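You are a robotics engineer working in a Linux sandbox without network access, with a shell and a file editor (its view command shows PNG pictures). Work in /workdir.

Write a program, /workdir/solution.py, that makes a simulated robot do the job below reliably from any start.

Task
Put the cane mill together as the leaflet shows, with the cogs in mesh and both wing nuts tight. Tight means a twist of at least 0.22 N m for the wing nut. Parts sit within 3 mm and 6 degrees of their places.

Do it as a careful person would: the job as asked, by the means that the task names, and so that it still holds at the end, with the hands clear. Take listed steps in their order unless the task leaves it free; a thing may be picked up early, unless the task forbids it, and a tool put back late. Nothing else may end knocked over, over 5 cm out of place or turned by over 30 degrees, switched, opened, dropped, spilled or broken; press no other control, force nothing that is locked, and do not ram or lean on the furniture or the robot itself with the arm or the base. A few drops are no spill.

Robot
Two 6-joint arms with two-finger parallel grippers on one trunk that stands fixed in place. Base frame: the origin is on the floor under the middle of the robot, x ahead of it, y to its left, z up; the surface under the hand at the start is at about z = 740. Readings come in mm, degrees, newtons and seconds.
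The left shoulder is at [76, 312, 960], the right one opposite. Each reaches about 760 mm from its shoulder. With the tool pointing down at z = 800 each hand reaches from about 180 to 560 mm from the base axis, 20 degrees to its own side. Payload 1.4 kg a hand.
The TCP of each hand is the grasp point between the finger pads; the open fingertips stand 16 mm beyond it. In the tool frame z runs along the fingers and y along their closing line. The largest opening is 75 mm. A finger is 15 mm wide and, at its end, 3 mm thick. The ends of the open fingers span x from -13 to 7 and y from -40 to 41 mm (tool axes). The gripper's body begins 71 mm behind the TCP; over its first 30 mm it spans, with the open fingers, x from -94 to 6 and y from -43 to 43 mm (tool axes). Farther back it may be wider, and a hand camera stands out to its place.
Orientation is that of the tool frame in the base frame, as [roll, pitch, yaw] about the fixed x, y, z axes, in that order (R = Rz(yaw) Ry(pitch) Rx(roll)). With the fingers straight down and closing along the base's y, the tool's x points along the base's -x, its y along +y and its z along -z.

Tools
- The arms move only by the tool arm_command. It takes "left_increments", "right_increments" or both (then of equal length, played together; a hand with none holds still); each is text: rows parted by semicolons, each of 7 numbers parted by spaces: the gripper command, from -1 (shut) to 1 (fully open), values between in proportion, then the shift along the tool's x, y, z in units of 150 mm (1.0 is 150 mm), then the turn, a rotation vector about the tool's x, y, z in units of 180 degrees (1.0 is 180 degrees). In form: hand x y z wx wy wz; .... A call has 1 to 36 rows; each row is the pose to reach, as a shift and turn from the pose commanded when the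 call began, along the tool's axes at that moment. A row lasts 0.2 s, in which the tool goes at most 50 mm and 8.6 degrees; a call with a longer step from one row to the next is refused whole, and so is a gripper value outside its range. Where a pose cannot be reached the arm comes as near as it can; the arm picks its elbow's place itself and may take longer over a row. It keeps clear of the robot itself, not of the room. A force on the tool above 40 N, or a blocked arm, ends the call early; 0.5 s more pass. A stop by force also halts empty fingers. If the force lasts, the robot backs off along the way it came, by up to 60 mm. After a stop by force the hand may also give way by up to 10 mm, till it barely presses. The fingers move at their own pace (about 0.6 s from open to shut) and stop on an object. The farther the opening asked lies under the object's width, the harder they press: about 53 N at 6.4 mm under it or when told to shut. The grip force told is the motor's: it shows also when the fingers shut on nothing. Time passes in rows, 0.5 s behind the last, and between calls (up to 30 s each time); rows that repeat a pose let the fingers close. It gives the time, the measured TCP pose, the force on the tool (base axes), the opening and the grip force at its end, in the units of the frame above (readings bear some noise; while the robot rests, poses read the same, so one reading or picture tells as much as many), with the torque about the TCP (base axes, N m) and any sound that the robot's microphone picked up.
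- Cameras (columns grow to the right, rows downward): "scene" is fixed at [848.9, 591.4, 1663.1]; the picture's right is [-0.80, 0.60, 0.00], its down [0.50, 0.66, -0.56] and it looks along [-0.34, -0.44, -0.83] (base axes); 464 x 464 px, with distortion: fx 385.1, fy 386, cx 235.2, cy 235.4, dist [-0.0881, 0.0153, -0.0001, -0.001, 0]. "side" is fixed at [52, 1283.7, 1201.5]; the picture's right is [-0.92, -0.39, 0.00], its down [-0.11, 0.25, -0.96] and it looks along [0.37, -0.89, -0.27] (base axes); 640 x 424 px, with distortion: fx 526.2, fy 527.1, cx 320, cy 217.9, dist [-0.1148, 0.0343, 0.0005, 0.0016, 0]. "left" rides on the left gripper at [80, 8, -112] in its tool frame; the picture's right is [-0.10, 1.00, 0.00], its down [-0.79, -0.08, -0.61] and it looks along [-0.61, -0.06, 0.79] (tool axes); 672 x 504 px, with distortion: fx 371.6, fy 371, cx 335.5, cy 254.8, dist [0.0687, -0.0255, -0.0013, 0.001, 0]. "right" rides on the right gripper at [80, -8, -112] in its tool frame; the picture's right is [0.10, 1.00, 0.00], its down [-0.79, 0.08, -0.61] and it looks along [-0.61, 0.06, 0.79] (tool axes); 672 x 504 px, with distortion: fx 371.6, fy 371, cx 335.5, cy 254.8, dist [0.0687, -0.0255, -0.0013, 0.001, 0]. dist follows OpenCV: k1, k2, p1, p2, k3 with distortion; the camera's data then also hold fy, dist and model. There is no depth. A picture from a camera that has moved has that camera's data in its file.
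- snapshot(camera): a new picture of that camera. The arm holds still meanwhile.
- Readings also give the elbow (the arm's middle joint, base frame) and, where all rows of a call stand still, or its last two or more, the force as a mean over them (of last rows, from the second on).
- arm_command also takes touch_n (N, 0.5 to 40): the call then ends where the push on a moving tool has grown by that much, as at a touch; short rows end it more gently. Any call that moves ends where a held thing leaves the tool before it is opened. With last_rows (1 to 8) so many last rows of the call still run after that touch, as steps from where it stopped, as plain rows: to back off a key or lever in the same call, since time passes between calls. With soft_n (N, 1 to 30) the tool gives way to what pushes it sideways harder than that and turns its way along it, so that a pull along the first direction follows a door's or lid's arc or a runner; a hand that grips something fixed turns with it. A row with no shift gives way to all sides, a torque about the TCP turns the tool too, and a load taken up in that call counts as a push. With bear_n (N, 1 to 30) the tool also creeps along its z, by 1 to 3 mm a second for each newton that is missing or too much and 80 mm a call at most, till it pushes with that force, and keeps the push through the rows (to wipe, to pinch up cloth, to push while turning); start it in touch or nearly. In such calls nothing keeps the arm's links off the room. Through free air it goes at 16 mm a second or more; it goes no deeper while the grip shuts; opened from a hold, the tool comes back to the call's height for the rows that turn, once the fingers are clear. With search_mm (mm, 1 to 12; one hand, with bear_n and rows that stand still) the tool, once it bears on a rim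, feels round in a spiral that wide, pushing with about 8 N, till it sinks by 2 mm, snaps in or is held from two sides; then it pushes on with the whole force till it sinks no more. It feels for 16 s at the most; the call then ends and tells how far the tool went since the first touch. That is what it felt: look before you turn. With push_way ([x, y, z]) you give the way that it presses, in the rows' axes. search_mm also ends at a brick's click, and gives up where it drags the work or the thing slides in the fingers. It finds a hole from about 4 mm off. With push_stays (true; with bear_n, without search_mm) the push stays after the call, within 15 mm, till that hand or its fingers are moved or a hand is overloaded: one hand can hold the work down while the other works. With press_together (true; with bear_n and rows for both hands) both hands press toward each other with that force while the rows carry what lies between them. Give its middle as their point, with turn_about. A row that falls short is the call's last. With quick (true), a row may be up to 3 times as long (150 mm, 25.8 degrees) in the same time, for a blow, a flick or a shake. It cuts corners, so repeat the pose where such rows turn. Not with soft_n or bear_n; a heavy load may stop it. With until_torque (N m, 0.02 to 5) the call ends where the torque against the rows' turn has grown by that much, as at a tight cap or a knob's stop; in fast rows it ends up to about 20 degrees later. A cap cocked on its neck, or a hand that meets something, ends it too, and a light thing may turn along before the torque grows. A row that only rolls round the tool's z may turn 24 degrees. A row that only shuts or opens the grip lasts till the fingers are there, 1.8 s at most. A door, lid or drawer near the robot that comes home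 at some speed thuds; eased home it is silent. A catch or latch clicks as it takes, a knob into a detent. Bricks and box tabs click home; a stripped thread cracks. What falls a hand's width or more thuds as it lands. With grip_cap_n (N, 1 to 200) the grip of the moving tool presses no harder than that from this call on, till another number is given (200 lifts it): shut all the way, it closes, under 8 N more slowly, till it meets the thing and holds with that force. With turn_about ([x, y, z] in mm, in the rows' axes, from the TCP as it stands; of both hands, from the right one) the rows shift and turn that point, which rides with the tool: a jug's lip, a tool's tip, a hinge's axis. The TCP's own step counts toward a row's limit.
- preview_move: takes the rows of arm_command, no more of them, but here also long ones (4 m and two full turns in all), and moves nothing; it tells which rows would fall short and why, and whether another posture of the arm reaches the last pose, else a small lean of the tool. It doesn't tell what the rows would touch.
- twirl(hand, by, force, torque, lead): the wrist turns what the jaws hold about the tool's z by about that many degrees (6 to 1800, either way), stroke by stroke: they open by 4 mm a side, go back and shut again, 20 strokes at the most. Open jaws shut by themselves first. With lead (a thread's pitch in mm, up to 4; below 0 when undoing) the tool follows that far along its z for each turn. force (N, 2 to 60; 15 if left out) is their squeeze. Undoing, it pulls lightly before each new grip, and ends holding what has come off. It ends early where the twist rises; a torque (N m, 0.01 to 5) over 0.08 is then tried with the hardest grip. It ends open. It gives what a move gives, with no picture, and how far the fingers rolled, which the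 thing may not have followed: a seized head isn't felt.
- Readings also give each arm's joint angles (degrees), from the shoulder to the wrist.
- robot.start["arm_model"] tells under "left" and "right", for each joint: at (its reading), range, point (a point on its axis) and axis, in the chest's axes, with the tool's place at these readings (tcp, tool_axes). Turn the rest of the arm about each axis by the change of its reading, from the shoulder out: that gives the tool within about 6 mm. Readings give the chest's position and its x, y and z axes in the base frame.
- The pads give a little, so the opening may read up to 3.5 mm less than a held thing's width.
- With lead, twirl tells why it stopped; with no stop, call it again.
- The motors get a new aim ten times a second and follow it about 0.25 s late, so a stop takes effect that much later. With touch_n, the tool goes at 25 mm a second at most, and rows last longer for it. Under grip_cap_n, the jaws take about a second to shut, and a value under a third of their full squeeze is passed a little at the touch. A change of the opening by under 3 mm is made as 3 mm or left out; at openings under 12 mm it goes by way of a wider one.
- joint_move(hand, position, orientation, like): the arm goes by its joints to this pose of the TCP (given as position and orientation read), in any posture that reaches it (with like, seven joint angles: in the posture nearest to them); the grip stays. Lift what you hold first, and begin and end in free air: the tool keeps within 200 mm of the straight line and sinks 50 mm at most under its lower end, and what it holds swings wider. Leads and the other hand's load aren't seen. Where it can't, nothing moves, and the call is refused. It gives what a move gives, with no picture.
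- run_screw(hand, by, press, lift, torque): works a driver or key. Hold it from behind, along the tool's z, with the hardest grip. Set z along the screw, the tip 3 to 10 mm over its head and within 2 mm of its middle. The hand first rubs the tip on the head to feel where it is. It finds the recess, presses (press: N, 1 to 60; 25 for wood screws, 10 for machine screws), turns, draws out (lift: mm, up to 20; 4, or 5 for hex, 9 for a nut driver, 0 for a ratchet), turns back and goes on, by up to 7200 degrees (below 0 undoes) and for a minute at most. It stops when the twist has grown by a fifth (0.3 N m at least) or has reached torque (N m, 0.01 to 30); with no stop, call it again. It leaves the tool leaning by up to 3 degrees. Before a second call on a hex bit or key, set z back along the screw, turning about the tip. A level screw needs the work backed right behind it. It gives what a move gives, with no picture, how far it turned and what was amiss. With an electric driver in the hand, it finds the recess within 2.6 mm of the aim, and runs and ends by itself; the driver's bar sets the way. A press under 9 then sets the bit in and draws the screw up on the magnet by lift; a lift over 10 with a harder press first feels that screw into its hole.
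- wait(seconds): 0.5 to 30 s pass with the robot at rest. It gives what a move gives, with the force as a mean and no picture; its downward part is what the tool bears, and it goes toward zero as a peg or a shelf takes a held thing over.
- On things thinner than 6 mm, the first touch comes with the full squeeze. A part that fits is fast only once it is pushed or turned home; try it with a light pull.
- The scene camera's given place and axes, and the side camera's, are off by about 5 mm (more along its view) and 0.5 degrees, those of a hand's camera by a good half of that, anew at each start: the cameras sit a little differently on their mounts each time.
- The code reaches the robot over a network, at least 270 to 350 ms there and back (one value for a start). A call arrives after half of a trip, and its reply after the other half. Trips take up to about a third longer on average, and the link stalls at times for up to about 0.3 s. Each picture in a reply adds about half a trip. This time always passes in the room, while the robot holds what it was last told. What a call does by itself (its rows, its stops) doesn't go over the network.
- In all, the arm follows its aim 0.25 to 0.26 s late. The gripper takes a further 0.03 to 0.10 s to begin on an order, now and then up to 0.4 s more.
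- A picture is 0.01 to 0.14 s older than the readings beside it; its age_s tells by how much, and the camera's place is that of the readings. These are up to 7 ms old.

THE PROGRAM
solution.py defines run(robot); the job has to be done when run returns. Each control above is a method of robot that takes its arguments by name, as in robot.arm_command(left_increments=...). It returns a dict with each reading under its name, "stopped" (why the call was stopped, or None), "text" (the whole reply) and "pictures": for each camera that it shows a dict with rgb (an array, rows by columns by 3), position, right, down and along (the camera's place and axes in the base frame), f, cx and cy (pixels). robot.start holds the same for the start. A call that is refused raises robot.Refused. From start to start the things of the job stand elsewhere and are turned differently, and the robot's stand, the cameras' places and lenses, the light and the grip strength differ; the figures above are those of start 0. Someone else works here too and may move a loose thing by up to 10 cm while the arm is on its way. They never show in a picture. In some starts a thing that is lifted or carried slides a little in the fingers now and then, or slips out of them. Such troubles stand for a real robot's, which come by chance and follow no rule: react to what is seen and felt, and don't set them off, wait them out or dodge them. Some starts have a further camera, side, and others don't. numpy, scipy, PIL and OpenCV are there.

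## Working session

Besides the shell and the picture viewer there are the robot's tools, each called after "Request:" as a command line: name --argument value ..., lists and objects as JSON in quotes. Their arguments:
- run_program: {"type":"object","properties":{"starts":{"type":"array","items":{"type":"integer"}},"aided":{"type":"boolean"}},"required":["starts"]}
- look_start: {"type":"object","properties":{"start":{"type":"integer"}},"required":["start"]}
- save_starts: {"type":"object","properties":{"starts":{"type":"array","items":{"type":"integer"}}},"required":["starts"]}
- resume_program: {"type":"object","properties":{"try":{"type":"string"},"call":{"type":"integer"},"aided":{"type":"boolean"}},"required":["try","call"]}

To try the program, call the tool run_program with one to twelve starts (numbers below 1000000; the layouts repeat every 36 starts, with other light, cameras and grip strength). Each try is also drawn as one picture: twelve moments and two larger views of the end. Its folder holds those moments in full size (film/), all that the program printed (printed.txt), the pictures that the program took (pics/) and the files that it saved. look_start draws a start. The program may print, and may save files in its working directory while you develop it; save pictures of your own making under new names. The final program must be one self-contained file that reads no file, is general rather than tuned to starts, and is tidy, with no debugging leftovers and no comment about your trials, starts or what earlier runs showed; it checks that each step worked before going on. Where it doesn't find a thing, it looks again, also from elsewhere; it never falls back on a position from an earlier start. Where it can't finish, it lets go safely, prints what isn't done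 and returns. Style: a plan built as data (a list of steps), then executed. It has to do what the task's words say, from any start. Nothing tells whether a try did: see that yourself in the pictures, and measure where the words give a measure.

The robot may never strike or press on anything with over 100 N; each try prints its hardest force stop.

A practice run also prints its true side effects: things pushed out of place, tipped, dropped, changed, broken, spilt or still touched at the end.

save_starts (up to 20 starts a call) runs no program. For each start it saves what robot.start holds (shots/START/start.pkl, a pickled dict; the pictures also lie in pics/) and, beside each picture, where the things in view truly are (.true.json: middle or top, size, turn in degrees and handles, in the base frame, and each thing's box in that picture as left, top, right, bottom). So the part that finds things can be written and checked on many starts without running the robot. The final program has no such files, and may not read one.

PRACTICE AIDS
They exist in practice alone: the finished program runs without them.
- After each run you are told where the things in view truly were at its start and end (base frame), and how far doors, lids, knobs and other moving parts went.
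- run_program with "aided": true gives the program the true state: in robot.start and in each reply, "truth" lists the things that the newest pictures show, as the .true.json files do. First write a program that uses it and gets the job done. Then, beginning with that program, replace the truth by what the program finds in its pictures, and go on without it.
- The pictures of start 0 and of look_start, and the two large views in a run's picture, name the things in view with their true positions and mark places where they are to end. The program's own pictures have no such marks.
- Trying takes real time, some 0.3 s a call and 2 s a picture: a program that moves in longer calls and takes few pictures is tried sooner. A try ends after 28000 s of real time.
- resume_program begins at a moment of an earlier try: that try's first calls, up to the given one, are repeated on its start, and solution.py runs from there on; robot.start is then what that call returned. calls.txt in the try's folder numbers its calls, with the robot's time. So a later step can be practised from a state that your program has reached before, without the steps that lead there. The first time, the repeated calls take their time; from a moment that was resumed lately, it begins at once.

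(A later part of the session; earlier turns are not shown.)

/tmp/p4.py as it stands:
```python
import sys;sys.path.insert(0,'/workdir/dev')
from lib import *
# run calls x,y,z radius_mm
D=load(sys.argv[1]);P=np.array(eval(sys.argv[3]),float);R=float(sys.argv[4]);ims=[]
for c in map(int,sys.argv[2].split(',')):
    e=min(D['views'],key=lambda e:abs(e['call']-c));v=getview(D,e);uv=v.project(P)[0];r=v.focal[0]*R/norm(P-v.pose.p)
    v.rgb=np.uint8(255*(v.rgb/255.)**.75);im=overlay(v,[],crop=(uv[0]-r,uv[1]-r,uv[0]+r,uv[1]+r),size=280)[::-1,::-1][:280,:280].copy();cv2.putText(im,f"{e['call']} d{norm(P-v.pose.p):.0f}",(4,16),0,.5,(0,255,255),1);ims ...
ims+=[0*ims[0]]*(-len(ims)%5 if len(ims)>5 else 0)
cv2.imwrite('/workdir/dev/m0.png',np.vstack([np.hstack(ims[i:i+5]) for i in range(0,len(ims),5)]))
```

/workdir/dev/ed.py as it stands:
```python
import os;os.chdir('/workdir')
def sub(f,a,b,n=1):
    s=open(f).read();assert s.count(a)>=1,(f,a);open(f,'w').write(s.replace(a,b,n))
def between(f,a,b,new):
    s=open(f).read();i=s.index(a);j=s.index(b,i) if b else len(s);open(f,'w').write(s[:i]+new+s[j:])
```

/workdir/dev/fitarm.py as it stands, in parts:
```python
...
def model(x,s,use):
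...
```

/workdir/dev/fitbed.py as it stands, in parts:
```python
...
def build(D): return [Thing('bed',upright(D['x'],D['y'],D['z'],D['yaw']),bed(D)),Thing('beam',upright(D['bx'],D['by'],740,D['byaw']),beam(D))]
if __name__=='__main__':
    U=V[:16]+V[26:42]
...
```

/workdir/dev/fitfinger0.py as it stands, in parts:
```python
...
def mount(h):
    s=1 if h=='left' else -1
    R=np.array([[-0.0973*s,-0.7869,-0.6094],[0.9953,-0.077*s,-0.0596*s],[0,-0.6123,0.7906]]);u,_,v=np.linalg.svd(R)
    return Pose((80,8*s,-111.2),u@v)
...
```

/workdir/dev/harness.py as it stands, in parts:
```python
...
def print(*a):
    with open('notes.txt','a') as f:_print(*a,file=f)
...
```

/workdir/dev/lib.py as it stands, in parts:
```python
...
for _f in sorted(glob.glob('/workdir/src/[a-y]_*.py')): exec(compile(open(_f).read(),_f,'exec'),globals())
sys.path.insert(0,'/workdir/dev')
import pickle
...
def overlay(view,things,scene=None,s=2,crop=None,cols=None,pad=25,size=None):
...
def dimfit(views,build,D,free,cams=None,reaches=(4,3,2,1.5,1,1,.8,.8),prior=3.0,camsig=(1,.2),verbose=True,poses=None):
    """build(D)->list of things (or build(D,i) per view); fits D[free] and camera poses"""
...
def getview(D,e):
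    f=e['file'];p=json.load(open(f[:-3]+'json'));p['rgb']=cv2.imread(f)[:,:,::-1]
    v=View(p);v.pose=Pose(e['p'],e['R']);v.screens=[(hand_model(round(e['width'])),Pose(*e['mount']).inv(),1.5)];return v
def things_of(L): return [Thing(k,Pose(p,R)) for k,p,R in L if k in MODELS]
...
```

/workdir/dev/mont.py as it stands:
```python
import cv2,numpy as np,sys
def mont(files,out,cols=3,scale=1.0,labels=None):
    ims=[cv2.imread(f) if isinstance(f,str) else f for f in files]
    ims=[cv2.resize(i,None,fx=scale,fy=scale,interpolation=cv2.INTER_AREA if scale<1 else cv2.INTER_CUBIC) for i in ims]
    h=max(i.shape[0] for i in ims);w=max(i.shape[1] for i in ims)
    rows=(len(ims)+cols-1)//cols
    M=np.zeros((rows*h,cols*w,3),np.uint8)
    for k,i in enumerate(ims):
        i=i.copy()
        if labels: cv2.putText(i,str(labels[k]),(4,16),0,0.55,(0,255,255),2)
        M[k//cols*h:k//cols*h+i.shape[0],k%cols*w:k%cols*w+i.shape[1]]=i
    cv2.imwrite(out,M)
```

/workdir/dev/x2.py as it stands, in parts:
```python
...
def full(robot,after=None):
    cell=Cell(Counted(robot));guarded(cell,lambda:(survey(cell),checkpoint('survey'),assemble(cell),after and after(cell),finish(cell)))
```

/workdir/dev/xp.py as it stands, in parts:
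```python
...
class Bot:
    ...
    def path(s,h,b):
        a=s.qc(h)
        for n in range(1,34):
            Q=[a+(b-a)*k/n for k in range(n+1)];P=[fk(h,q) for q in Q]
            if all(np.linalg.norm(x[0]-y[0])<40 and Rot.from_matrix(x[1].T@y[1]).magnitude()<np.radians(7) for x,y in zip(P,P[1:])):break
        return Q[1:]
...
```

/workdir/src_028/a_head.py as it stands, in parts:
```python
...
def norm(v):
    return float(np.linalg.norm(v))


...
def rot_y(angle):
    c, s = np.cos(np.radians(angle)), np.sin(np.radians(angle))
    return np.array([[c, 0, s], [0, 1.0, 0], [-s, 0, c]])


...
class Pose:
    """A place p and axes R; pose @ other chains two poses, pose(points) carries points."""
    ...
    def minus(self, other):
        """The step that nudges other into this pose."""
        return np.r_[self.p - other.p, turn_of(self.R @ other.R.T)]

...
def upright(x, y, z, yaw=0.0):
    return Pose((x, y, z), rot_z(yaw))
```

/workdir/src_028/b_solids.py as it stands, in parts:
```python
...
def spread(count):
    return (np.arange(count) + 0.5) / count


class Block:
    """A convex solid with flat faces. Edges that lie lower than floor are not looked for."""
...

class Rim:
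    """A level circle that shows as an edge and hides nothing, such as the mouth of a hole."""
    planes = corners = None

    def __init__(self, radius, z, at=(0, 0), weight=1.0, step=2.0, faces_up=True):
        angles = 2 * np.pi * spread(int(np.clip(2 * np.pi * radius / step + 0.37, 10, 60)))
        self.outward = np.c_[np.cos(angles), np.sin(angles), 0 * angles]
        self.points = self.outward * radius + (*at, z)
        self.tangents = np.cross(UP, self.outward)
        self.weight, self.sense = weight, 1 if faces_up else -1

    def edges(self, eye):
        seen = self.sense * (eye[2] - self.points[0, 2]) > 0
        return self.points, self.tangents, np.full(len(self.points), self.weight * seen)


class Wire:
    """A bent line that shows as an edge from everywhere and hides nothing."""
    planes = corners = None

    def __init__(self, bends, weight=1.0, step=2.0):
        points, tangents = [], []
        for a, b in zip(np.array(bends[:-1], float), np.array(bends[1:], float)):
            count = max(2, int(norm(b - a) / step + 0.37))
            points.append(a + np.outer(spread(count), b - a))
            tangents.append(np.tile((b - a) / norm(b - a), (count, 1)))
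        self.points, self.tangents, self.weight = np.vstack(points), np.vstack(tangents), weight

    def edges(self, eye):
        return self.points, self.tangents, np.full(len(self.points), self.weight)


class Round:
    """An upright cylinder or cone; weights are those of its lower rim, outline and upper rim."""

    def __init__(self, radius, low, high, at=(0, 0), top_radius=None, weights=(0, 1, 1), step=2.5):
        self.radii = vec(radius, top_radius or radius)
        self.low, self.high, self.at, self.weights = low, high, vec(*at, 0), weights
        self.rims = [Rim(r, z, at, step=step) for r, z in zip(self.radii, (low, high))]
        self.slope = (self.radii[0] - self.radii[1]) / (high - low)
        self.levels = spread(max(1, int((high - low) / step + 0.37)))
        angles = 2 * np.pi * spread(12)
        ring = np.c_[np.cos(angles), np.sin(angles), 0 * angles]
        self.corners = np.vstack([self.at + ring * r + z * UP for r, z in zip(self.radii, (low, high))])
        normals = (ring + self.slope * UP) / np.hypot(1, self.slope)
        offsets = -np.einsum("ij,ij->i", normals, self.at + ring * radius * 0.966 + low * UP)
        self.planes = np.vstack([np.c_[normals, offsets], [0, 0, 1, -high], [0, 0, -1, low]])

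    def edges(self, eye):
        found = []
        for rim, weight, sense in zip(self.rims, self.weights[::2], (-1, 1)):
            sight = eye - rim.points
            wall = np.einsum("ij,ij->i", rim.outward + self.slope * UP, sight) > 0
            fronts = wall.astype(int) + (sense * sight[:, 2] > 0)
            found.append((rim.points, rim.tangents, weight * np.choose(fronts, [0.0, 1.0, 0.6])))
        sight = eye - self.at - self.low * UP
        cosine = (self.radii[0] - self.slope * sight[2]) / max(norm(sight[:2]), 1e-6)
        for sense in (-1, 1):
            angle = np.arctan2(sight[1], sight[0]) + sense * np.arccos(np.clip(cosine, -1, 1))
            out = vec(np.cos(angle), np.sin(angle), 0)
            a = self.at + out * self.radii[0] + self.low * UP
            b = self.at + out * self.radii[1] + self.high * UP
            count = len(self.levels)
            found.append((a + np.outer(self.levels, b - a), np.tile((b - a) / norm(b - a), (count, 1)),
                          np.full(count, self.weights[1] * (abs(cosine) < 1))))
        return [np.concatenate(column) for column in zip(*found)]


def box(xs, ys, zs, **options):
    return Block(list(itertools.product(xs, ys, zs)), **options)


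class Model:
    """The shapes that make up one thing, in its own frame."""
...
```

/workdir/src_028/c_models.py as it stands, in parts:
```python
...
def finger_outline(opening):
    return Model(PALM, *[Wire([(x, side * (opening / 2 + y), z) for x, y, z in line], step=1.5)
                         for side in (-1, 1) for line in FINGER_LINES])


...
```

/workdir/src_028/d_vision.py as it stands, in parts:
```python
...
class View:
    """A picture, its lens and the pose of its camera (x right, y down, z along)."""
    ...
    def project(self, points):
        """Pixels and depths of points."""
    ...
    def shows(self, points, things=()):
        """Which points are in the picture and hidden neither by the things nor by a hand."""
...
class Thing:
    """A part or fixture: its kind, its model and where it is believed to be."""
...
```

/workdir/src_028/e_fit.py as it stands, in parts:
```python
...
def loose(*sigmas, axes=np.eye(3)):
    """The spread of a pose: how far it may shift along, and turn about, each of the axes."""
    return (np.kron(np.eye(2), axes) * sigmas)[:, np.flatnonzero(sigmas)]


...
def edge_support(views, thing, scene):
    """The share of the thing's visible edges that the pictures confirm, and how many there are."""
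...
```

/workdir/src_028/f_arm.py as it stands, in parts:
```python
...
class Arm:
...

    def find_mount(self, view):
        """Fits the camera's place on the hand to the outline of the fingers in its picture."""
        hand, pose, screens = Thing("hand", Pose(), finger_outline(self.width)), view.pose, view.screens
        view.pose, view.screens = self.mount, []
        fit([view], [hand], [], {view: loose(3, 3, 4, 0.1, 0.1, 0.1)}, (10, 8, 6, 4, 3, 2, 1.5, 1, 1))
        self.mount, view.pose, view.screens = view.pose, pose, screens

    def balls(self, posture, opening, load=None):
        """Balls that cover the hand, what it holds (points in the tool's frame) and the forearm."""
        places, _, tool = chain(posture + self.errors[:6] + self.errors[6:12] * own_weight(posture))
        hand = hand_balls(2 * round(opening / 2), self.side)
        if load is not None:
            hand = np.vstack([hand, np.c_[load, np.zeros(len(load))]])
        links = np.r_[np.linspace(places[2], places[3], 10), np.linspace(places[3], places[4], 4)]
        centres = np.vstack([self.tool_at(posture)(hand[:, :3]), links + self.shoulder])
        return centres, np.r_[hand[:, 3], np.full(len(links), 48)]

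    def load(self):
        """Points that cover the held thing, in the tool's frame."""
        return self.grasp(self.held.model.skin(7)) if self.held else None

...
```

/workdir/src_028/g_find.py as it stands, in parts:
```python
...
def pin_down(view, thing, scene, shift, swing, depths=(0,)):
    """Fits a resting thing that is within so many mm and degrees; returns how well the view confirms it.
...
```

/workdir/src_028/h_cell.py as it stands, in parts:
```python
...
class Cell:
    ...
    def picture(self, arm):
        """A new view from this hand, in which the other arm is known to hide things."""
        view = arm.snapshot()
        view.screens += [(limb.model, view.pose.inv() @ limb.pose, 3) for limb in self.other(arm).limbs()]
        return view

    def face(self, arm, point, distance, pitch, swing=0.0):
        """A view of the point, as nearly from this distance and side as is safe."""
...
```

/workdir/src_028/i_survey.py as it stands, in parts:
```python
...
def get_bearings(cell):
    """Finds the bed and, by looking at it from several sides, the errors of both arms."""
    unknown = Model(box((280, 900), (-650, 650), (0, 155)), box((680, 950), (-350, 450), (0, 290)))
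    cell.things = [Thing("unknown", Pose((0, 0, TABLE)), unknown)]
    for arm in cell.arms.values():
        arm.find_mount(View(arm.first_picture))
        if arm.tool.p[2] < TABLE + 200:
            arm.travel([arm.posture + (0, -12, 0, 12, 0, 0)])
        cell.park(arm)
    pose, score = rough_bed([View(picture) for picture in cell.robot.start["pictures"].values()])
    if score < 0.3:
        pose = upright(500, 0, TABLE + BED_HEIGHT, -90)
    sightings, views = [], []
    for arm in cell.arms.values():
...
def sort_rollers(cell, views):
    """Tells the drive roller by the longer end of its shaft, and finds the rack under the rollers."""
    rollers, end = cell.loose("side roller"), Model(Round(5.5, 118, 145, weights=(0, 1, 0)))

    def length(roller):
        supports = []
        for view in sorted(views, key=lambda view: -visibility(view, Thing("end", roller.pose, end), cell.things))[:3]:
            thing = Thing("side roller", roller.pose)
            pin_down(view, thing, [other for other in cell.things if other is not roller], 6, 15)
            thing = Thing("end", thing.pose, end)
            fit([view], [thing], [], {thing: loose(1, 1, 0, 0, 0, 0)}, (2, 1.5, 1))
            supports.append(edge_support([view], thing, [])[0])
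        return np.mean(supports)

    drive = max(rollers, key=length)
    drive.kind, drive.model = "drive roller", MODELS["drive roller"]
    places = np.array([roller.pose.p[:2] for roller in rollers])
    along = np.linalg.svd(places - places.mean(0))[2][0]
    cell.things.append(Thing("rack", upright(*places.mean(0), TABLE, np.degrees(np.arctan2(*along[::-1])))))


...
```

```bash
cd /workdir/dev; python3 - <<'E'
from ed import *
between('src/f_arm.py','    def find_mount(self, view):','    def balls(self, posture',
'''    def find_mount(self):
        """Fits the camera's place on the hand to the outline of the fingers in its first picture."""
        view, hand, found = View(self.first_picture), Thing("hand", Pose(), finger_outline(self.width)), []
        for shift in itertools.product((0, -4, 4), (0, -3, 3), (0, -7, 7)):
            view.pose = self.mount @ Pose(shift)
            fit([view], [hand], [], {view: loose(3, 3, 4, 0.1, 0.1, 0.1)}, (8, 6, 4, 3, 2, 1.5, 1, 1))
            found.append((edge_support([view], hand, [])[0] - 0.003 * norm(view.pose.p - self.mount.p), view.pose))
        self.mount = max(found, key=lambda pair: pair[0])[1]

''')
sub('src/i_survey.py','arm.find_mount(View(arm.first_picture))','arm.find_mount()')
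E
cat > /tmp/s1.py <<'E'
import sys;sys.path.insert(0,'/workdir/dev')
from lib import *
SQ=Model(box((-4.3, 4.3), (-4.3, 4.3), (130, 146), floor=131, step=1.5))
ims=[]
for r in sorted(glob.glob('/workdir/runs/028*')):
    D=load(os.path.basename(r));n=0
    for e in D['views']:
        T=[t for t in things_of(e['things'] or []) if t.kind=='drive roller']
        if not T:continue
        t=T[-1];v=getview(D,e)
        if not v.shows(t.pose([[0,0,146.]]))[0]:continue
        if not ('seize' in e['caller'] or e['call']>780):continue
        n+=1
        if n>5:break
        o=[]
        for spin in (0,30,-30):
            s=Thing('sq',t.pose@upright(0,0,0,spin),SQ);fit([v],[s],[],{s:loose(1,1,1.5,0,0,3)},(4,3,2,1.5,1,1));o.append((edge_support([v],s,[])[0],s.pose.minus(t.pose)[5]))
        print(r[-7:],e['call'],e['arm'],e['caller'][-3:],'d%.0f'%norm(v.pose.p-t.pose((0,0,140))),np.array(o).T.ravel())
        if n in(1,2):
            uv=v.project(t.pose((0,0,135.)))[0];v.rgb=np.uint8(255*(v.rgb/255.)**.7);ims.append(overlay(v,[],crop=(uv[0]-45,uv[1]-45,uv[0]+45,uv[1]+45),size=200)[:200,:200])
ims+=[0*ims[0]]*(-len(ims)%6)
cv2.imwrite('/workdir/dev/m0.png',np.vstack([np.hstack(ims[i:i+6]) for i in range(0,len(ims),6)]))
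E
python3 /tmp/s1.py
```

```text
start15 314 left ['fit_part', 'seize', 'picture'] d173 [  0.62   0.46   0.34  -1.02  26.66 -28.73]
start15 316 left ['fit_part', 'seize', 'picture'] d143 [  0.66   0.5    0.1    0.44  29.53 -30.02]
start15 864 left ['put', 'look', 'picture'] d169 [  0.48   0.44   0.28  -1.94  26.68 -28.81]
start15 865 right ['put', 'look', 'picture'] d311 [  0.6    0.49   0.33  -1.21  29.21 -28.97]
start15 936 left ['put', 'look', 'picture'] d171 [  0.66   0.22   0.35  -0.32  30.24 -29.23]
start21 230 left ['fit_part', 'seize', 'picture'] d165 [  0.64   0.34   0.16  -1.85  26.96 -27.8 ]
start21 232 left ['fit_part', 'seize', 'picture'] d139 [  0.62   0.56   0.12  -1.65  28.25 -28.84]
start21 930 left ['put', 'look', 'picture'] d156 [  0.56   0.35   0.33  -0.2   28.76 -28.97]
start21 931 right ['put', 'look', 'picture'] d308 [  0.66   0.51   0.37  -0.79  30.53 -29.7 ]
start21 962 left ['put', 'look', 'picture'] d161 [  0.62   0.47   0.2   -0.51  28.85 -28.51]
start28 333 left ['fit_part', 'seize', 'picture'] d166 [  0.73   0.45   0.11   2.5   28.23 -29.88]
start28 335 left ['fit_part', 'seize', 'picture'] d134 [  0.66   0.55   0.09   3.55  27.52 -30.12]
start28 898 left ['put', 'look', 'picture'] d161 [  0.46   0.37   0.31  -0.08  25.46 -28.82]
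start28 899 right ['put', 'look', 'picture'] d281 [  0.6    0.51   0.33   0.24  28.91 -29.56]
start28 1018 left ['put', 'look', 'picture'] d159 [  0.5    0.17   0.1   -0.37  29.58 -30.08]
start49 225 left ['fit_part', 'seize', 'picture'] d172 [  0.18   0.31   0.48  -0.12  30.37 -32.37]
start49 227 left ['fit_part', 'seize', 'picture'] d136 [  0.26   0.22   0.53  -0.64  29.75 -29.76]
start49 866 left ['put', 'look', 'picture'] d161 [  0.35   0.33   0.39  -0.03  28.18 -30.44]
start49 867 right ['put', 'look', 'picture'] d271 [  0.29   0.27   0.37  -0.37  29.52 -29.81]
start49 874 left ['put', 'look', 'picture'] d158 [  0.18   0.32   0.38  -0.1   28.53 -30.04]
start59 239 left ['fit_part', 'seize', 'picture'] d164 [  0.64   0.3    0.15  -1.36  28.8  -27.51]
start59 241 left ['fit_part', 'seize', 'picture'] d139 [  0.72   0.54   0.12  -0.35  27.71 -28.91]
start59 265 left ['fit_part', 'seize', 'picture'] d167 [  0.61   0.45   0.3    0.03  27.35 -28.48]
start59 267 left ['fit_part', 'seize', 'picture'] d140 [  0.58   0.49   0.34   1.73  28.07 -27.8 ]
start59 788 left ['put', 'look', 'picture'] d160 [  0.69   0.51   0.35  -0.62  26.93 -27.84]
start66 245 left ['fit_part', 'seize', 'picture'] d171 [  0.49   0.24   0.22  -0.91  28.12 -28.8 ]
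start66 247 left ['fit_part', 'seize', 'picture'] d143 [  0.65   0.53   0.37  -0.28  26.53 -28.72]
start66 858 left ['put', 'look', 'picture'] d167 [  0.51   0.44   0.25  -0.88  27.43 -28.88]
start66 859 right ['put', 'look', 'picture'] d309 [  0.66   0.54   0.36  -0.06  30.11 -29.48]
start66 934 left ['put', 'look', 'picture'] d174 [  0.46   0.19   0.18  -1.5   30.07 -29.59]
```

View /workdir/dev/m0.png

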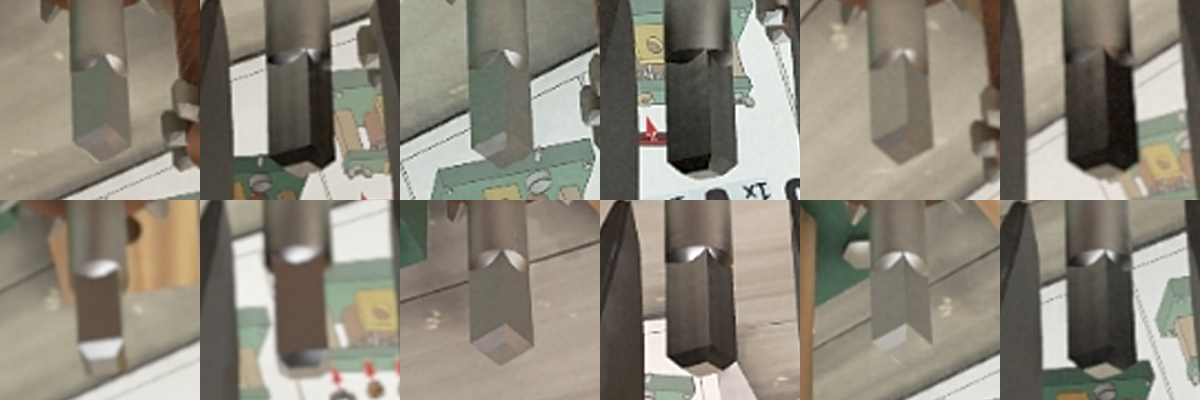

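```bash
cd /workdir/dev; cat > /tmp/s2.py <<'E'
import sys;sys.path.insert(0,'/workdir/dev')
from lib import *
def SQ(a,h1,b,h2):
    return Model(Block([(x*r,y*r,z) for x in(-1,1) for y in (-1,1) for r,z in ((a,130),(a,h1),(b,h2))],floor=131,step=1.5),Round(6,86,128,weights=(0,1,0)))
V=[];P=[]
for r in sorted(glob.glob('/workdir/runs/028*')):
    D=load(os.path.basename(r));n=0
    for e in D['views']:
        T=[t for t in things_of(e['things'] or []) if t.kind=='drive roller']
        if not T:continue
        t=T[-1];v=getview(D,e)
        if not v.shows(t.pose([[0,0,146.]]))[0]:continue
        if not ('seize' in e['caller'] or e['call']>780):continue
        n+=1
        if n>4:break
        V.append(v);P.append(t.pose@upright(0,0,0,-30*('49' in r)))
for a,h1,b,h2 in [(4.3,145.9,4.2,146),(4.3,144,2.5,146),(4.3,143,2.5,146),(4.5,143,2.5,146),(4.5,144,2.5,146),(4.5,143,3,146),(4.5,143,2,146),(4.5,142,2.5,146),(4.5,143.5,2.5,145.5),(4.4,144,3,146),(4.4,144.5,3,146)]:
    M=SQ(a,h1,b,h2);M2=Model(M.shapes[0]);O=[]
    for v,p in zip(V,P):
        o=[]
        for spin in (0,30,-30):
            s=Thing('sq',p@upright(0,0,0,spin),M2);fit([v],[s],[],{s:loose(1,1,1.5,0,0,2)},(4,3,2,1.5,1,1));o.append(edge_support([v],s,[])[0])
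        O.append(o)
    O=np.array(O);m=O[:,0]-O[:,1:].max(1);print(a,h1,b,h2,O.mean(0),m.mean().round(3),np.sort(m)[:5])
E
python3 /tmp/s2.py
```

```text
4.3 145.9 4.2 146 [0.55 0.36 0.24] 0.171 [0.02 0.05 0.07 0.09 0.09]
4.3 144 2.5 146 [0.52 0.34 0.23] 0.159 [0.02 0.02 0.03 0.04 0.06]
4.3 143 2.5 146 [0.48 0.33 0.23] 0.131 [0.01 0.02 0.05 0.07 0.07]
4.5 143 2.5 146 [0.41 0.35 0.23] 0.051 [-0.07 -0.06 -0.03 -0.03 -0.02]
4.5 144 2.5 146 [0.43 0.36 0.23] 0.064 [-0.12 -0.08 -0.07 -0.06 -0.06]
4.5 143 3 146 [0.41 0.37 0.23] 0.037 [-0.1  -0.09 -0.08 -0.04 -0.04]
4.5 143 2 146 [0.4  0.35 0.25] 0.041 [-0.1  -0.07 -0.06 -0.06 -0.04]
4.5 142 2.5 146 [0.38 0.34 0.21] 0.036 [-0.1  -0.08 -0.08 -0.03 -0.03]
4.5 143.5 2.5 145.5 [0.41 0.36 0.23] 0.042 [-0.08 -0.08 -0.07 -0.04 -0.04]
4.4 144 3 146 [0.48 0.36 0.22] 0.112 [-0.04 -0.03 -0.02  0.    0.02]
4.4 144.5 3 146 [0.5  0.37 0.23] 0.125 [-0.06 -0.05 -0.01  0.    0.03]
```

```bash
cd /workdir/dev; sed -i 's/^for a,h1,b,h2 in .*/for a,h1,b,h2 in [(4,145.9,3.9,146),(4,144,2.5,146),(4,144.5,2.5,146),(4.1,144,2.5,146),(4.1,144.5,2.5,146),(4.1,144.5,3,146),(4.1,145,3,146),(4.1,144,2,146),(3.9,144,2.5,146),(4.1,143.5,2.2,146)]:/' /tmp/s2.py; python3 /tmp/s2.py
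```

```text
4 145.9 3.9 146 [0.44 0.3  0.23] 0.125 [-0.03  0.02  0.06  0.07  0.07]
4 144 2.5 146 [0.43 0.29 0.22] 0.115 [-0.02 -0.01 -0.01  0.01  0.02]
4 144.5 2.5 146 [0.43 0.28 0.23] 0.112 [-0.03 -0.01  0.02  0.02  0.05]
4.1 144 2.5 146 [0.47 0.29 0.22] 0.159 [-0.03  0.01  0.03  0.07  0.07]
4.1 144.5 2.5 146 [0.48 0.29 0.22] 0.174 [0.01 0.04 0.06 0.07 0.1 ]
4.1 144.5 3 146 [0.49 0.29 0.22] 0.18 [-0.02 -0.01  0.03  0.08  0.11]
4.1 145 3 146 [0.48 0.29 0.22] 0.174 [-0.03  0.05  0.08  0.08  0.09]
4.1 144 2 146 [0.45 0.28 0.23] 0.149 [-0.03  0.03  0.04  0.04  0.06]
3.9 144 2.5 146 [0.39 0.28 0.22] 0.066 [-0.07 -0.05 -0.05 -0.04 -0.03]
4.1 143.5 2.2 146 [0.46 0.27 0.22] 0.157 [-0.06  0.06  0.06  0.09  0.09]
```

```bash
cd /workdir/dev; python3 /tmp/p4.py 028_start2 147,149,151,180,182,129,131 "(374,327,749)" 35; cp m0.png m1.png; python3 /tmp/p4.py 028_start2 195,197,199 "(407,329,752)" 35; python3 -c "
import cv2,numpy as np
a=cv2.imread('m1.png');b=cv2.imread('m0.png');a[280:,560:]=b[:,:840];cv2.imwrite('m0.png',a)"
```

```text
(no output)
```

View /workdir/dev/m0.png

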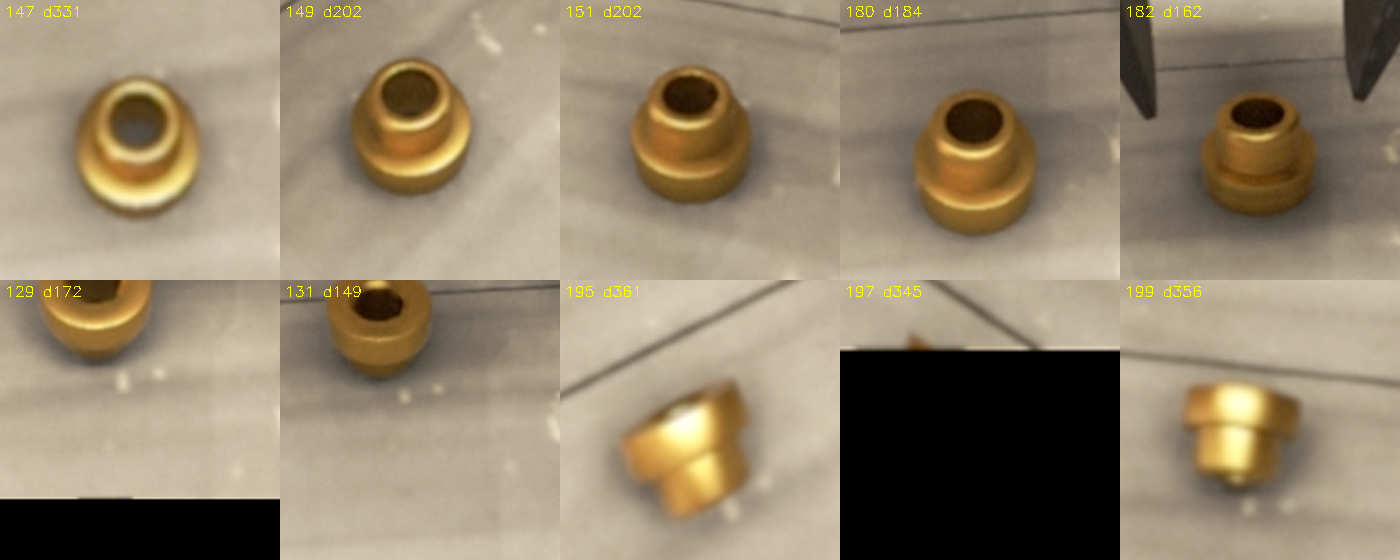

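```bash
cd /workdir/dev; cat > /tmp/c1.py <<'E'
import sys;sys.path.insert(0,'/workdir/dev')
from lib import *
ims=[]
for kind in sys.argv[1].split(','):
  for r in sys.argv[2].split(','):
    D=load(r);n=0
    for e in D['views']:
        T=[t for t in things_of(e['things'] or []) if t.kind==kind]
        if not T or 'seize' not in e['caller']:continue
        t=T[-1];v=getview(D,e);P=t.pose(t.model.middle);uv=v.project(P)[0];rr=v.focal[0]*t.model.radius*1.15/norm(P-v.pose.p)
        v.rgb=np.uint8(255*(v.rgb/255.)**.7);ims.append(overlay(v,[],crop=(uv[0]-rr,uv[1]-rr,uv[0]+rr,uv[1]+rr),size=280)[::-1,::-1][:280,:280].copy());break
ims+=[0*ims[0]]*(-len(ims)%5)
cv2.imwrite('/workdir/dev/m0.png',np.vstack([np.hstack(ims[i:i+5]) for i in range(0,len(ims),5)]))
E
python3 /tmp/c1.py "guide,grip,strainer,post,crank,wing nut,side roller" 028_start59,028_start21; ls ../pics | head
```

```text
(no output)
```

View /workdir/dev/m0.png

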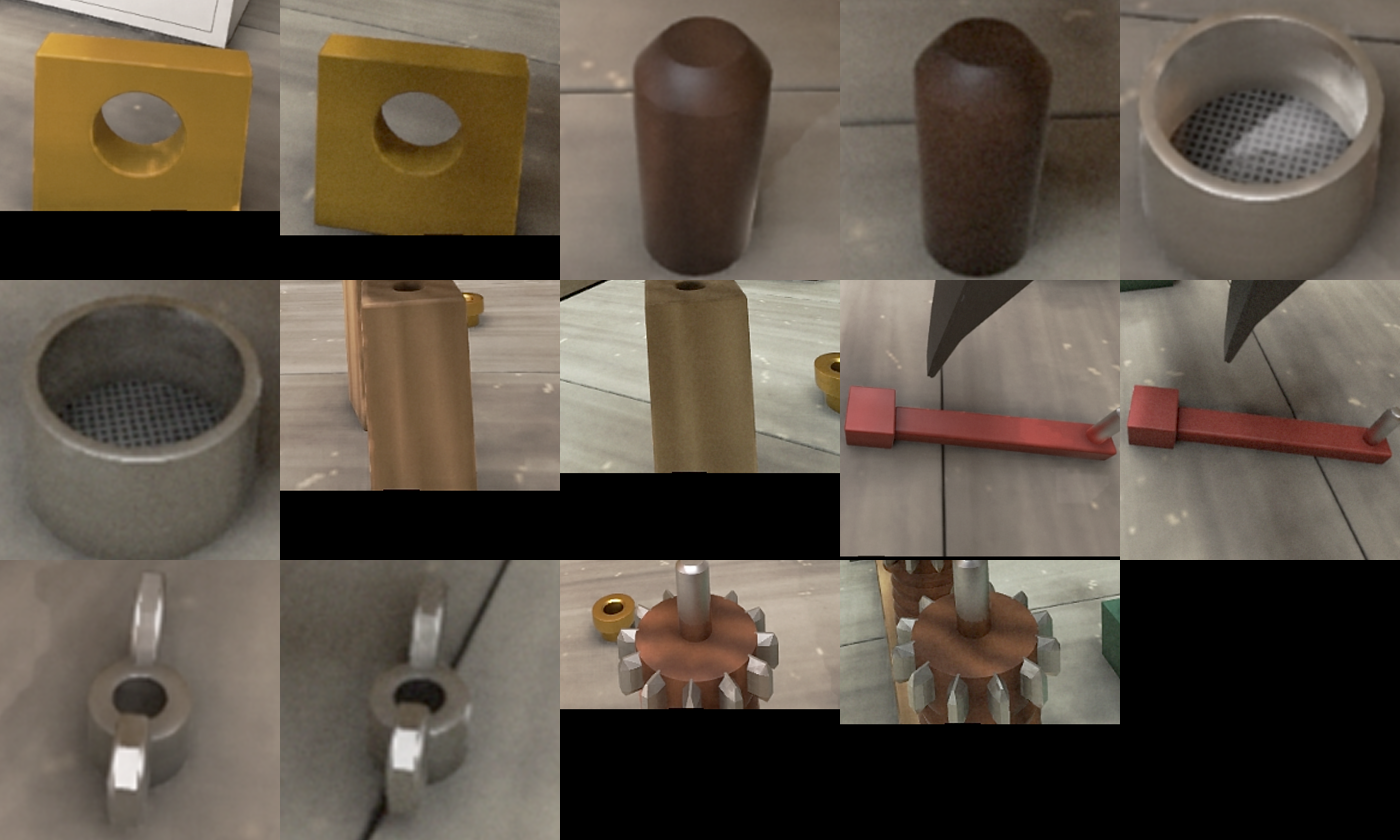

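```bash
cd /workdir/dev; python3 - <<'E'
from ed import *
between('src/b_solids.py','class Round:','def box(xs','''class Round:
    """An upright cylinder or cone; weights are those of its lower rim, outline and upper rim.

    Rims that are rounded off by a fillet show clearly only where they are part of the outline.
    """

    def __init__(self, radius, low, high, at=(0, 0), top_radius=None, weights=(0, 1, 1), step=2.5, fillet=0.0):
        self.radii, self.fillet = vec(radius, top_radius or radius), fillet
        self.low, self.high, self.at, self.weights = low, high, vec(*at, 0), weights
        self.rims = [Rim(r - fillet, z, at, step=step) for r, z in zip(self.radii, (low + fillet, high - fillet))]
        self.slope = (self.radii[0] - self.radii[1]) / (high - low)
        self.levels = spread(max(1, int((high - low) / step + 0.37)))
        angles = 2 * np.pi * spread(12)
        ring = np.c_[np.cos(angles), np.sin(angles), 0 * angles]
        self.corners = np.vstack([self.at + ring * r + z * UP for r, z in zip(self.radii, (low, high))])
        normals = (ring + self.slope * UP) / np.hypot(1, self.slope)
        offsets = -np.einsum("ij,ij->i", normals, self.at + ring * radius * 0.966 + low * UP)
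        self.planes = np.vstack([np.c_[normals, offsets], [0, 0, 1, -high], [0, 0, -1, low]])

    def edges(self, eye):
        found = []
        for rim, weight, sense in zip(self.rims, self.weights[::2], (-1, 1)):
            sight = eye - rim.points
            wall, cap = np.einsum("ij,ij->i", rim.outward + self.slope * UP, sight), sense * sight[:, 2]
            bulge = np.arctan2(np.abs(wall), np.abs(cap))[:, None]
            points = rim.points + self.fillet * (np.cos(bulge) * rim.outward + np.sin(bulge) * sense * UP)
            fronts = (wall > 0).astype(int) + (cap > 0)
            found.append((points, rim.tangents, weight * np.choose(fronts, [0.0, 1.0, 0.0 if self.fillet else 0.6])))
        sight = eye - self.at - self.low * UP
        cosine = (self.radii[0] - self.slope * sight[2]) / max(norm(sight[:2]), 1e-6)
        for sense in (-1, 1):
            angle = np.arctan2(sight[1], sight[0]) + sense * np.arccos(np.clip(cosine, -1, 1))
            out = vec(np.cos(angle), np.sin(angle), 0)
            a = self.at + out * self.radii[0] + (self.low + self.fillet) * UP
            b = self.at + out * self.radii[1] + (self.high - self.fillet) * UP
            count = len(self.levels)
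            found.append((a + np.outer(self.levels, b - a), np.tile((b - a) / norm(b - a), (count, 1)),
                          np.full(count, self.weights[1] * (abs(cosine) < 1))))
        return [np.concatenate(column) for column in zip(*found)]


''')
E
cat > /tmp/b1.py <<'E'
import sys;sys.path.insert(0,'/workdir/dev')
from lib import *
V=[];P=[]
for r in sorted(glob.glob('/workdir/runs/028*')):
    D=load(os.path.basename(r));n=0
    for e in D['views']:
        T=[t for t in things_of(e['things'] or []) if t.kind=='bush']
        if not T or 'seize' not in e['caller']:continue
        if 'start2' == r[-6:] and e['call']>170:continue
        n+=1
        if n>4:break
        V.append(getview(D,e));P.append(T[-1].pose)
D=load('028_start2');VU=[getview(D,e) for e in D['views'] if e['call'] in (149,151,180,182)]
PU=[Pose((374,327,759),rot_y(180))]*4
def M(f,g,b,b2,R=14,r=10,w=1,bz=0):
    return Model(Round(r,0,14,weights=(1,1,0),step=2,fillet=g),Round(R,12,19,weights=(1,1,1),step=2,fillet=f),Rim(b,19-bz,weight=w),Rim(b2,bz,weight=w,faces_up=False))
def ev(m,V,P,sh):
    o=[]
    for v,p in zip(V,P):
        t=Thing('bush',p,m);pin_down(v,t,[],sh,0,(0,-3,3));o.append((edge_support([v],t,[])[0],t.pose.p[2]-p.p[2]))
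    return np.array(o)
if __name__=='__main__':
  for name,m in [('old',MODELS['bush'])]+[(a,M(*a)) for a in eval(sys.argv[1])]:
    a=ev(m,V,P,2);b=ev(m,VU,PU,6);print(name,a.mean(0),a.std(0),b[:,0],b[:,1])
E
python3 /tmp/b1.py "[(.01,.01,7,6.4),(1,1,7,6.4),(1.5,1.5,7,6.4),(2,2,7,6.4),(1,1,6.5,6.7),(1,1,6.8,7),(1,1,6.2,6.2)]"
```

```text
old [0.53 1.29] [0.03 0.9 ] [0.36 0.39 0.33 0.37] [ 2.56 -0.4  -2.73  0.68]
(0.01, 0.01, 7, 6.4) [0.51 1.8 ] [0.03 0.8 ] [0.45 0.46 0.38 0.37] [ 0.74 -0.55 -1.15 -0.6 ]
(1, 1, 7, 6.4) [0.43 0.82] [0.03 2.19] [0.45 0.46 0.41 0.41] [ 3.8   1.66 -0.4   0.2 ]
(1.5, 1.5, 7, 6.4) [ 0.43 -0.1 ] [0.03 1.91] [0.4  0.43 0.4  0.39] [ 4.1   2.98  0.92 -2.54]
(2, 2, 7, 6.4) [ 0.46 -0.44] [0.03 2.05] [0.3  0.42 0.4  0.39] [ 2.19  3.49  2.16 -0.21]
(1, 1, 6.5, 6.7) [0.47 2.76] [0.03 0.94] [0.46 0.47 0.43 0.41] [ 2.79  1.12 -1.03 -3.05]
(1, 1, 6.8, 7) [0.45 1.49] [0.03 1.21] [0.48 0.46 0.41 0.4 ] [-1.74 -0.06 -1.58 -3.77]
(1, 1, 6.2, 6.2) [0.45 3.68] [0.04 1.3 ] [0.43 0.44 0.37 0.38] [ 4.12  1.77 -0.31  0.2 ]
```

```bash
cd /workdir/dev; cat > /tmp/b2.py <<'E'
import sys;sys.path.insert(0,'/tmp')
from b1 import *
m=M(*eval(sys.argv[1]));ims=[]
for v,p,sh in [(V[0],P[0],2),(V[5],P[5],2),(V[13],P[13],2),(V[20],P[20],2),(VU[0],PU[0],6),(VU[1],PU[0],6)]:
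    t=Thing('bush',p,m);pin_down(v,t,[],sh,0,(0,-3,3));rgb=v.rgb;v.rgb=np.uint8(255*(v.rgb/255.)**.75)
    uv=v.project(t.pose(m.middle))[0];r=v.focal[0]*20/norm(t.pose.p-v.pose.p);c=(uv[0]-r,uv[1]-r,uv[0]+r,uv[1]+r)
    ims.append(overlay(v,[t],crop=c,size=460)[::-1,::-1][:460,:460].copy())
cv2.imwrite('/workdir/dev/m0.png',np.vstack([np.hstack(ims[:3]),np.hstack(ims[3:])]))
E
python3 /tmp/b2.py "(1,1,7,6.7)"
```

```text
(no output)
```

View /workdir/dev/m0.png

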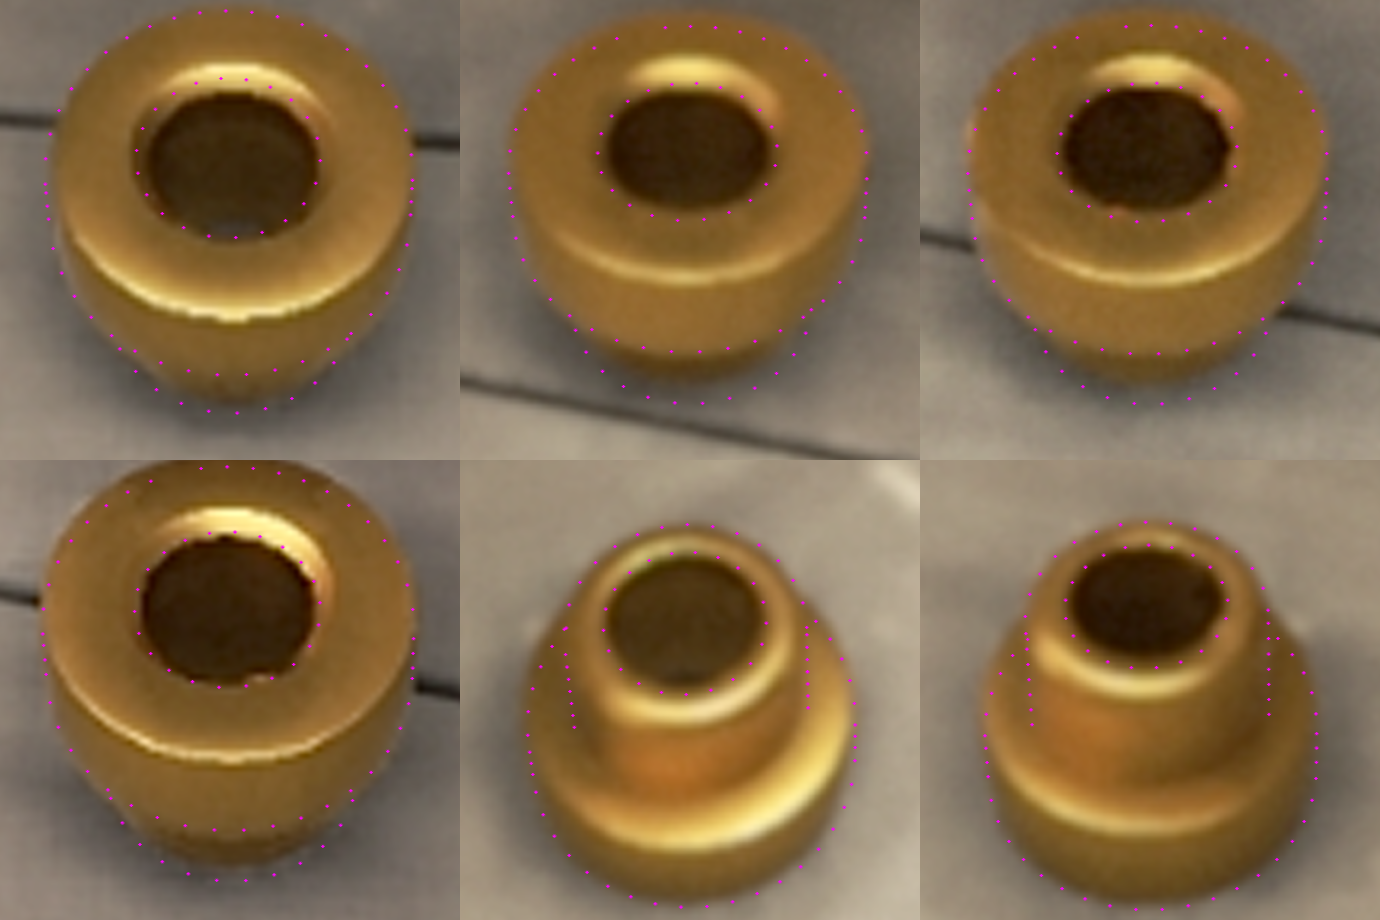

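```bash
cd /workdir/dev; cp ../src_028/b_solids.py ../src/b_solids.py; python3 - <<'E'
from ed import *
between('src/b_solids.py','class Rim:','class Wire:','''class Rim:
    """A level circle that shows as an edge and hides nothing, such as the mouth of a hole.

    One that is sunk under the face at z is put where it seems to lie on that face.
    """
    planes = corners = None

    def __init__(self, radius, z, at=(0, 0), weight=1.0, step=2.0, faces_up=True, sunk=0.0):
        angles = 2 * np.pi * spread(int(np.clip(2 * np.pi * radius / step + 0.37, 10, 60)))
        self.outward = np.c_[np.cos(angles), np.sin(angles), 0 * angles]
        self.points = self.outward * radius + (*at, z)
        self.tangents = np.cross(UP, self.outward)
        self.weight, self.sense, self.sunk = weight, 1 if faces_up else -1, sunk

    def edges(self, eye):
        over = self.sense * (eye[2] - self.points[0, 2])
        seeming = self.points + (eye - self.points) * (1, 1, 0) * self.sunk / (max(over, 20) + self.sunk)
        return seeming, self.tangents, np.full(len(self.points), self.weight * (over > 0))


''')
E
cat > /tmp/b3.py <<'E'
import sys;sys.path.insert(0,'/tmp')
from b1 import *
def MM(D,w=(.6,.5,1,1,1,1,1)):
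    return Model(Round(D['r0'],D['z0'],D['z1'],top_radius=D['r'],weights=(w[0],0,w[1]),step=2),Round(D['r'],D['z1'],D['zf'],weights=(0,1,0),step=2),Round(14,D['zf'],19,weights=(w[2],w[3],w[4]),step=2),Rim(D['b'],19,sunk=D['s'],weight=w[5]),Rim(D['b2'],D['z0'],faces_up=False,sunk=D['s2'],weight=w[6]))
D=dict(r0=8.3,z0=0,z1=1.7,r=9.8,zf=12,b=6.2,s=1.5,b2=6.3,s2=.3)
if __name__=='__main__':
  VV=V+VU;PP=[]
  for it in range(2):
    PP=[]
    for v,p,sh in zip(VV,P+PU,[2]*len(V)+[6]*4):
        t=Thing('bush',p,MM(D));pin_down(v,t,[],sh,0,(0,-3,3));PP.append(t.pose)
    dimfit(VV,lambda D:[[Thing('bush',p,MM(D))] for p in PP],D,['r0','z1','r','zf','b','s','b2','s2'],cams=True,reaches=(2,1.5,1,1,.8,.8),camsig=(2,.01))
  for name,m in [('old',MODELS['bush']),('new',MM(D))]:
    a=ev(m,V,P,2);b=ev(m,VU,PU,6);print(name,a.mean(0),a.std(0),b[:,0],b[:,1])
  ims=[];m=MM(D)
  for v,p,sh in [(V[0],P[0],2),(V[5],P[5],2),(V[13],P[13],2),(V[20],P[20],2),(VU[0],PU[0],6),(VU[1],PU[0],6)]:
    t=Thing('bush',p,m);pin_down(v,t,[],sh,0,(0,-3,3));rgb=v.rgb;v.rgb=np.uint8(255*(v.rgb/255.)**.75)
    uv=v.project(t.pose(m.middle))[0];r=v.focal[0]*20/norm(t.pose.p-v.pose.p);c=(uv[0]-r,uv[1]-r,uv[0]+r,uv[1]+r)
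    ims.append(overlay(v,[t],crop=c,size=400)[::-1,::-1][:400,:400].copy())
  cv2.imwrite('/workdir/dev/m0.png',np.vstack([np.hstack(ims[:3]),np.hstack(ims[3:])]))
E
python3 /tmp/b3.py
```

```text
med|res| 0.188 r0=8.35(0.10) z1=0.91(0.09) r=9.77(0.05) zf=10.62(0.04) b=6.72(0.02) s=1.14(0.03) b2=6.57(0.05) s2=0.66(0.10)
med|res| 0.185 r0=8.34(0.12) z1=0.66(0.09) r=9.69(0.05) zf=10.52(0.04) b=6.74(0.02) s=1.18(0.03) b2=6.53(0.05) s2=0.44(0.10)
old [0.53 1.9 ] [0.03 0.92] [0.37 0.39 0.33 0.37] [ 2.95 -0.39 -3.09  0.83]
new [0.73 1.02] [0.05 0.67] [0.53 0.6  0.55 0.48] [ 1.34  1.87  0.12 -0.17]
```

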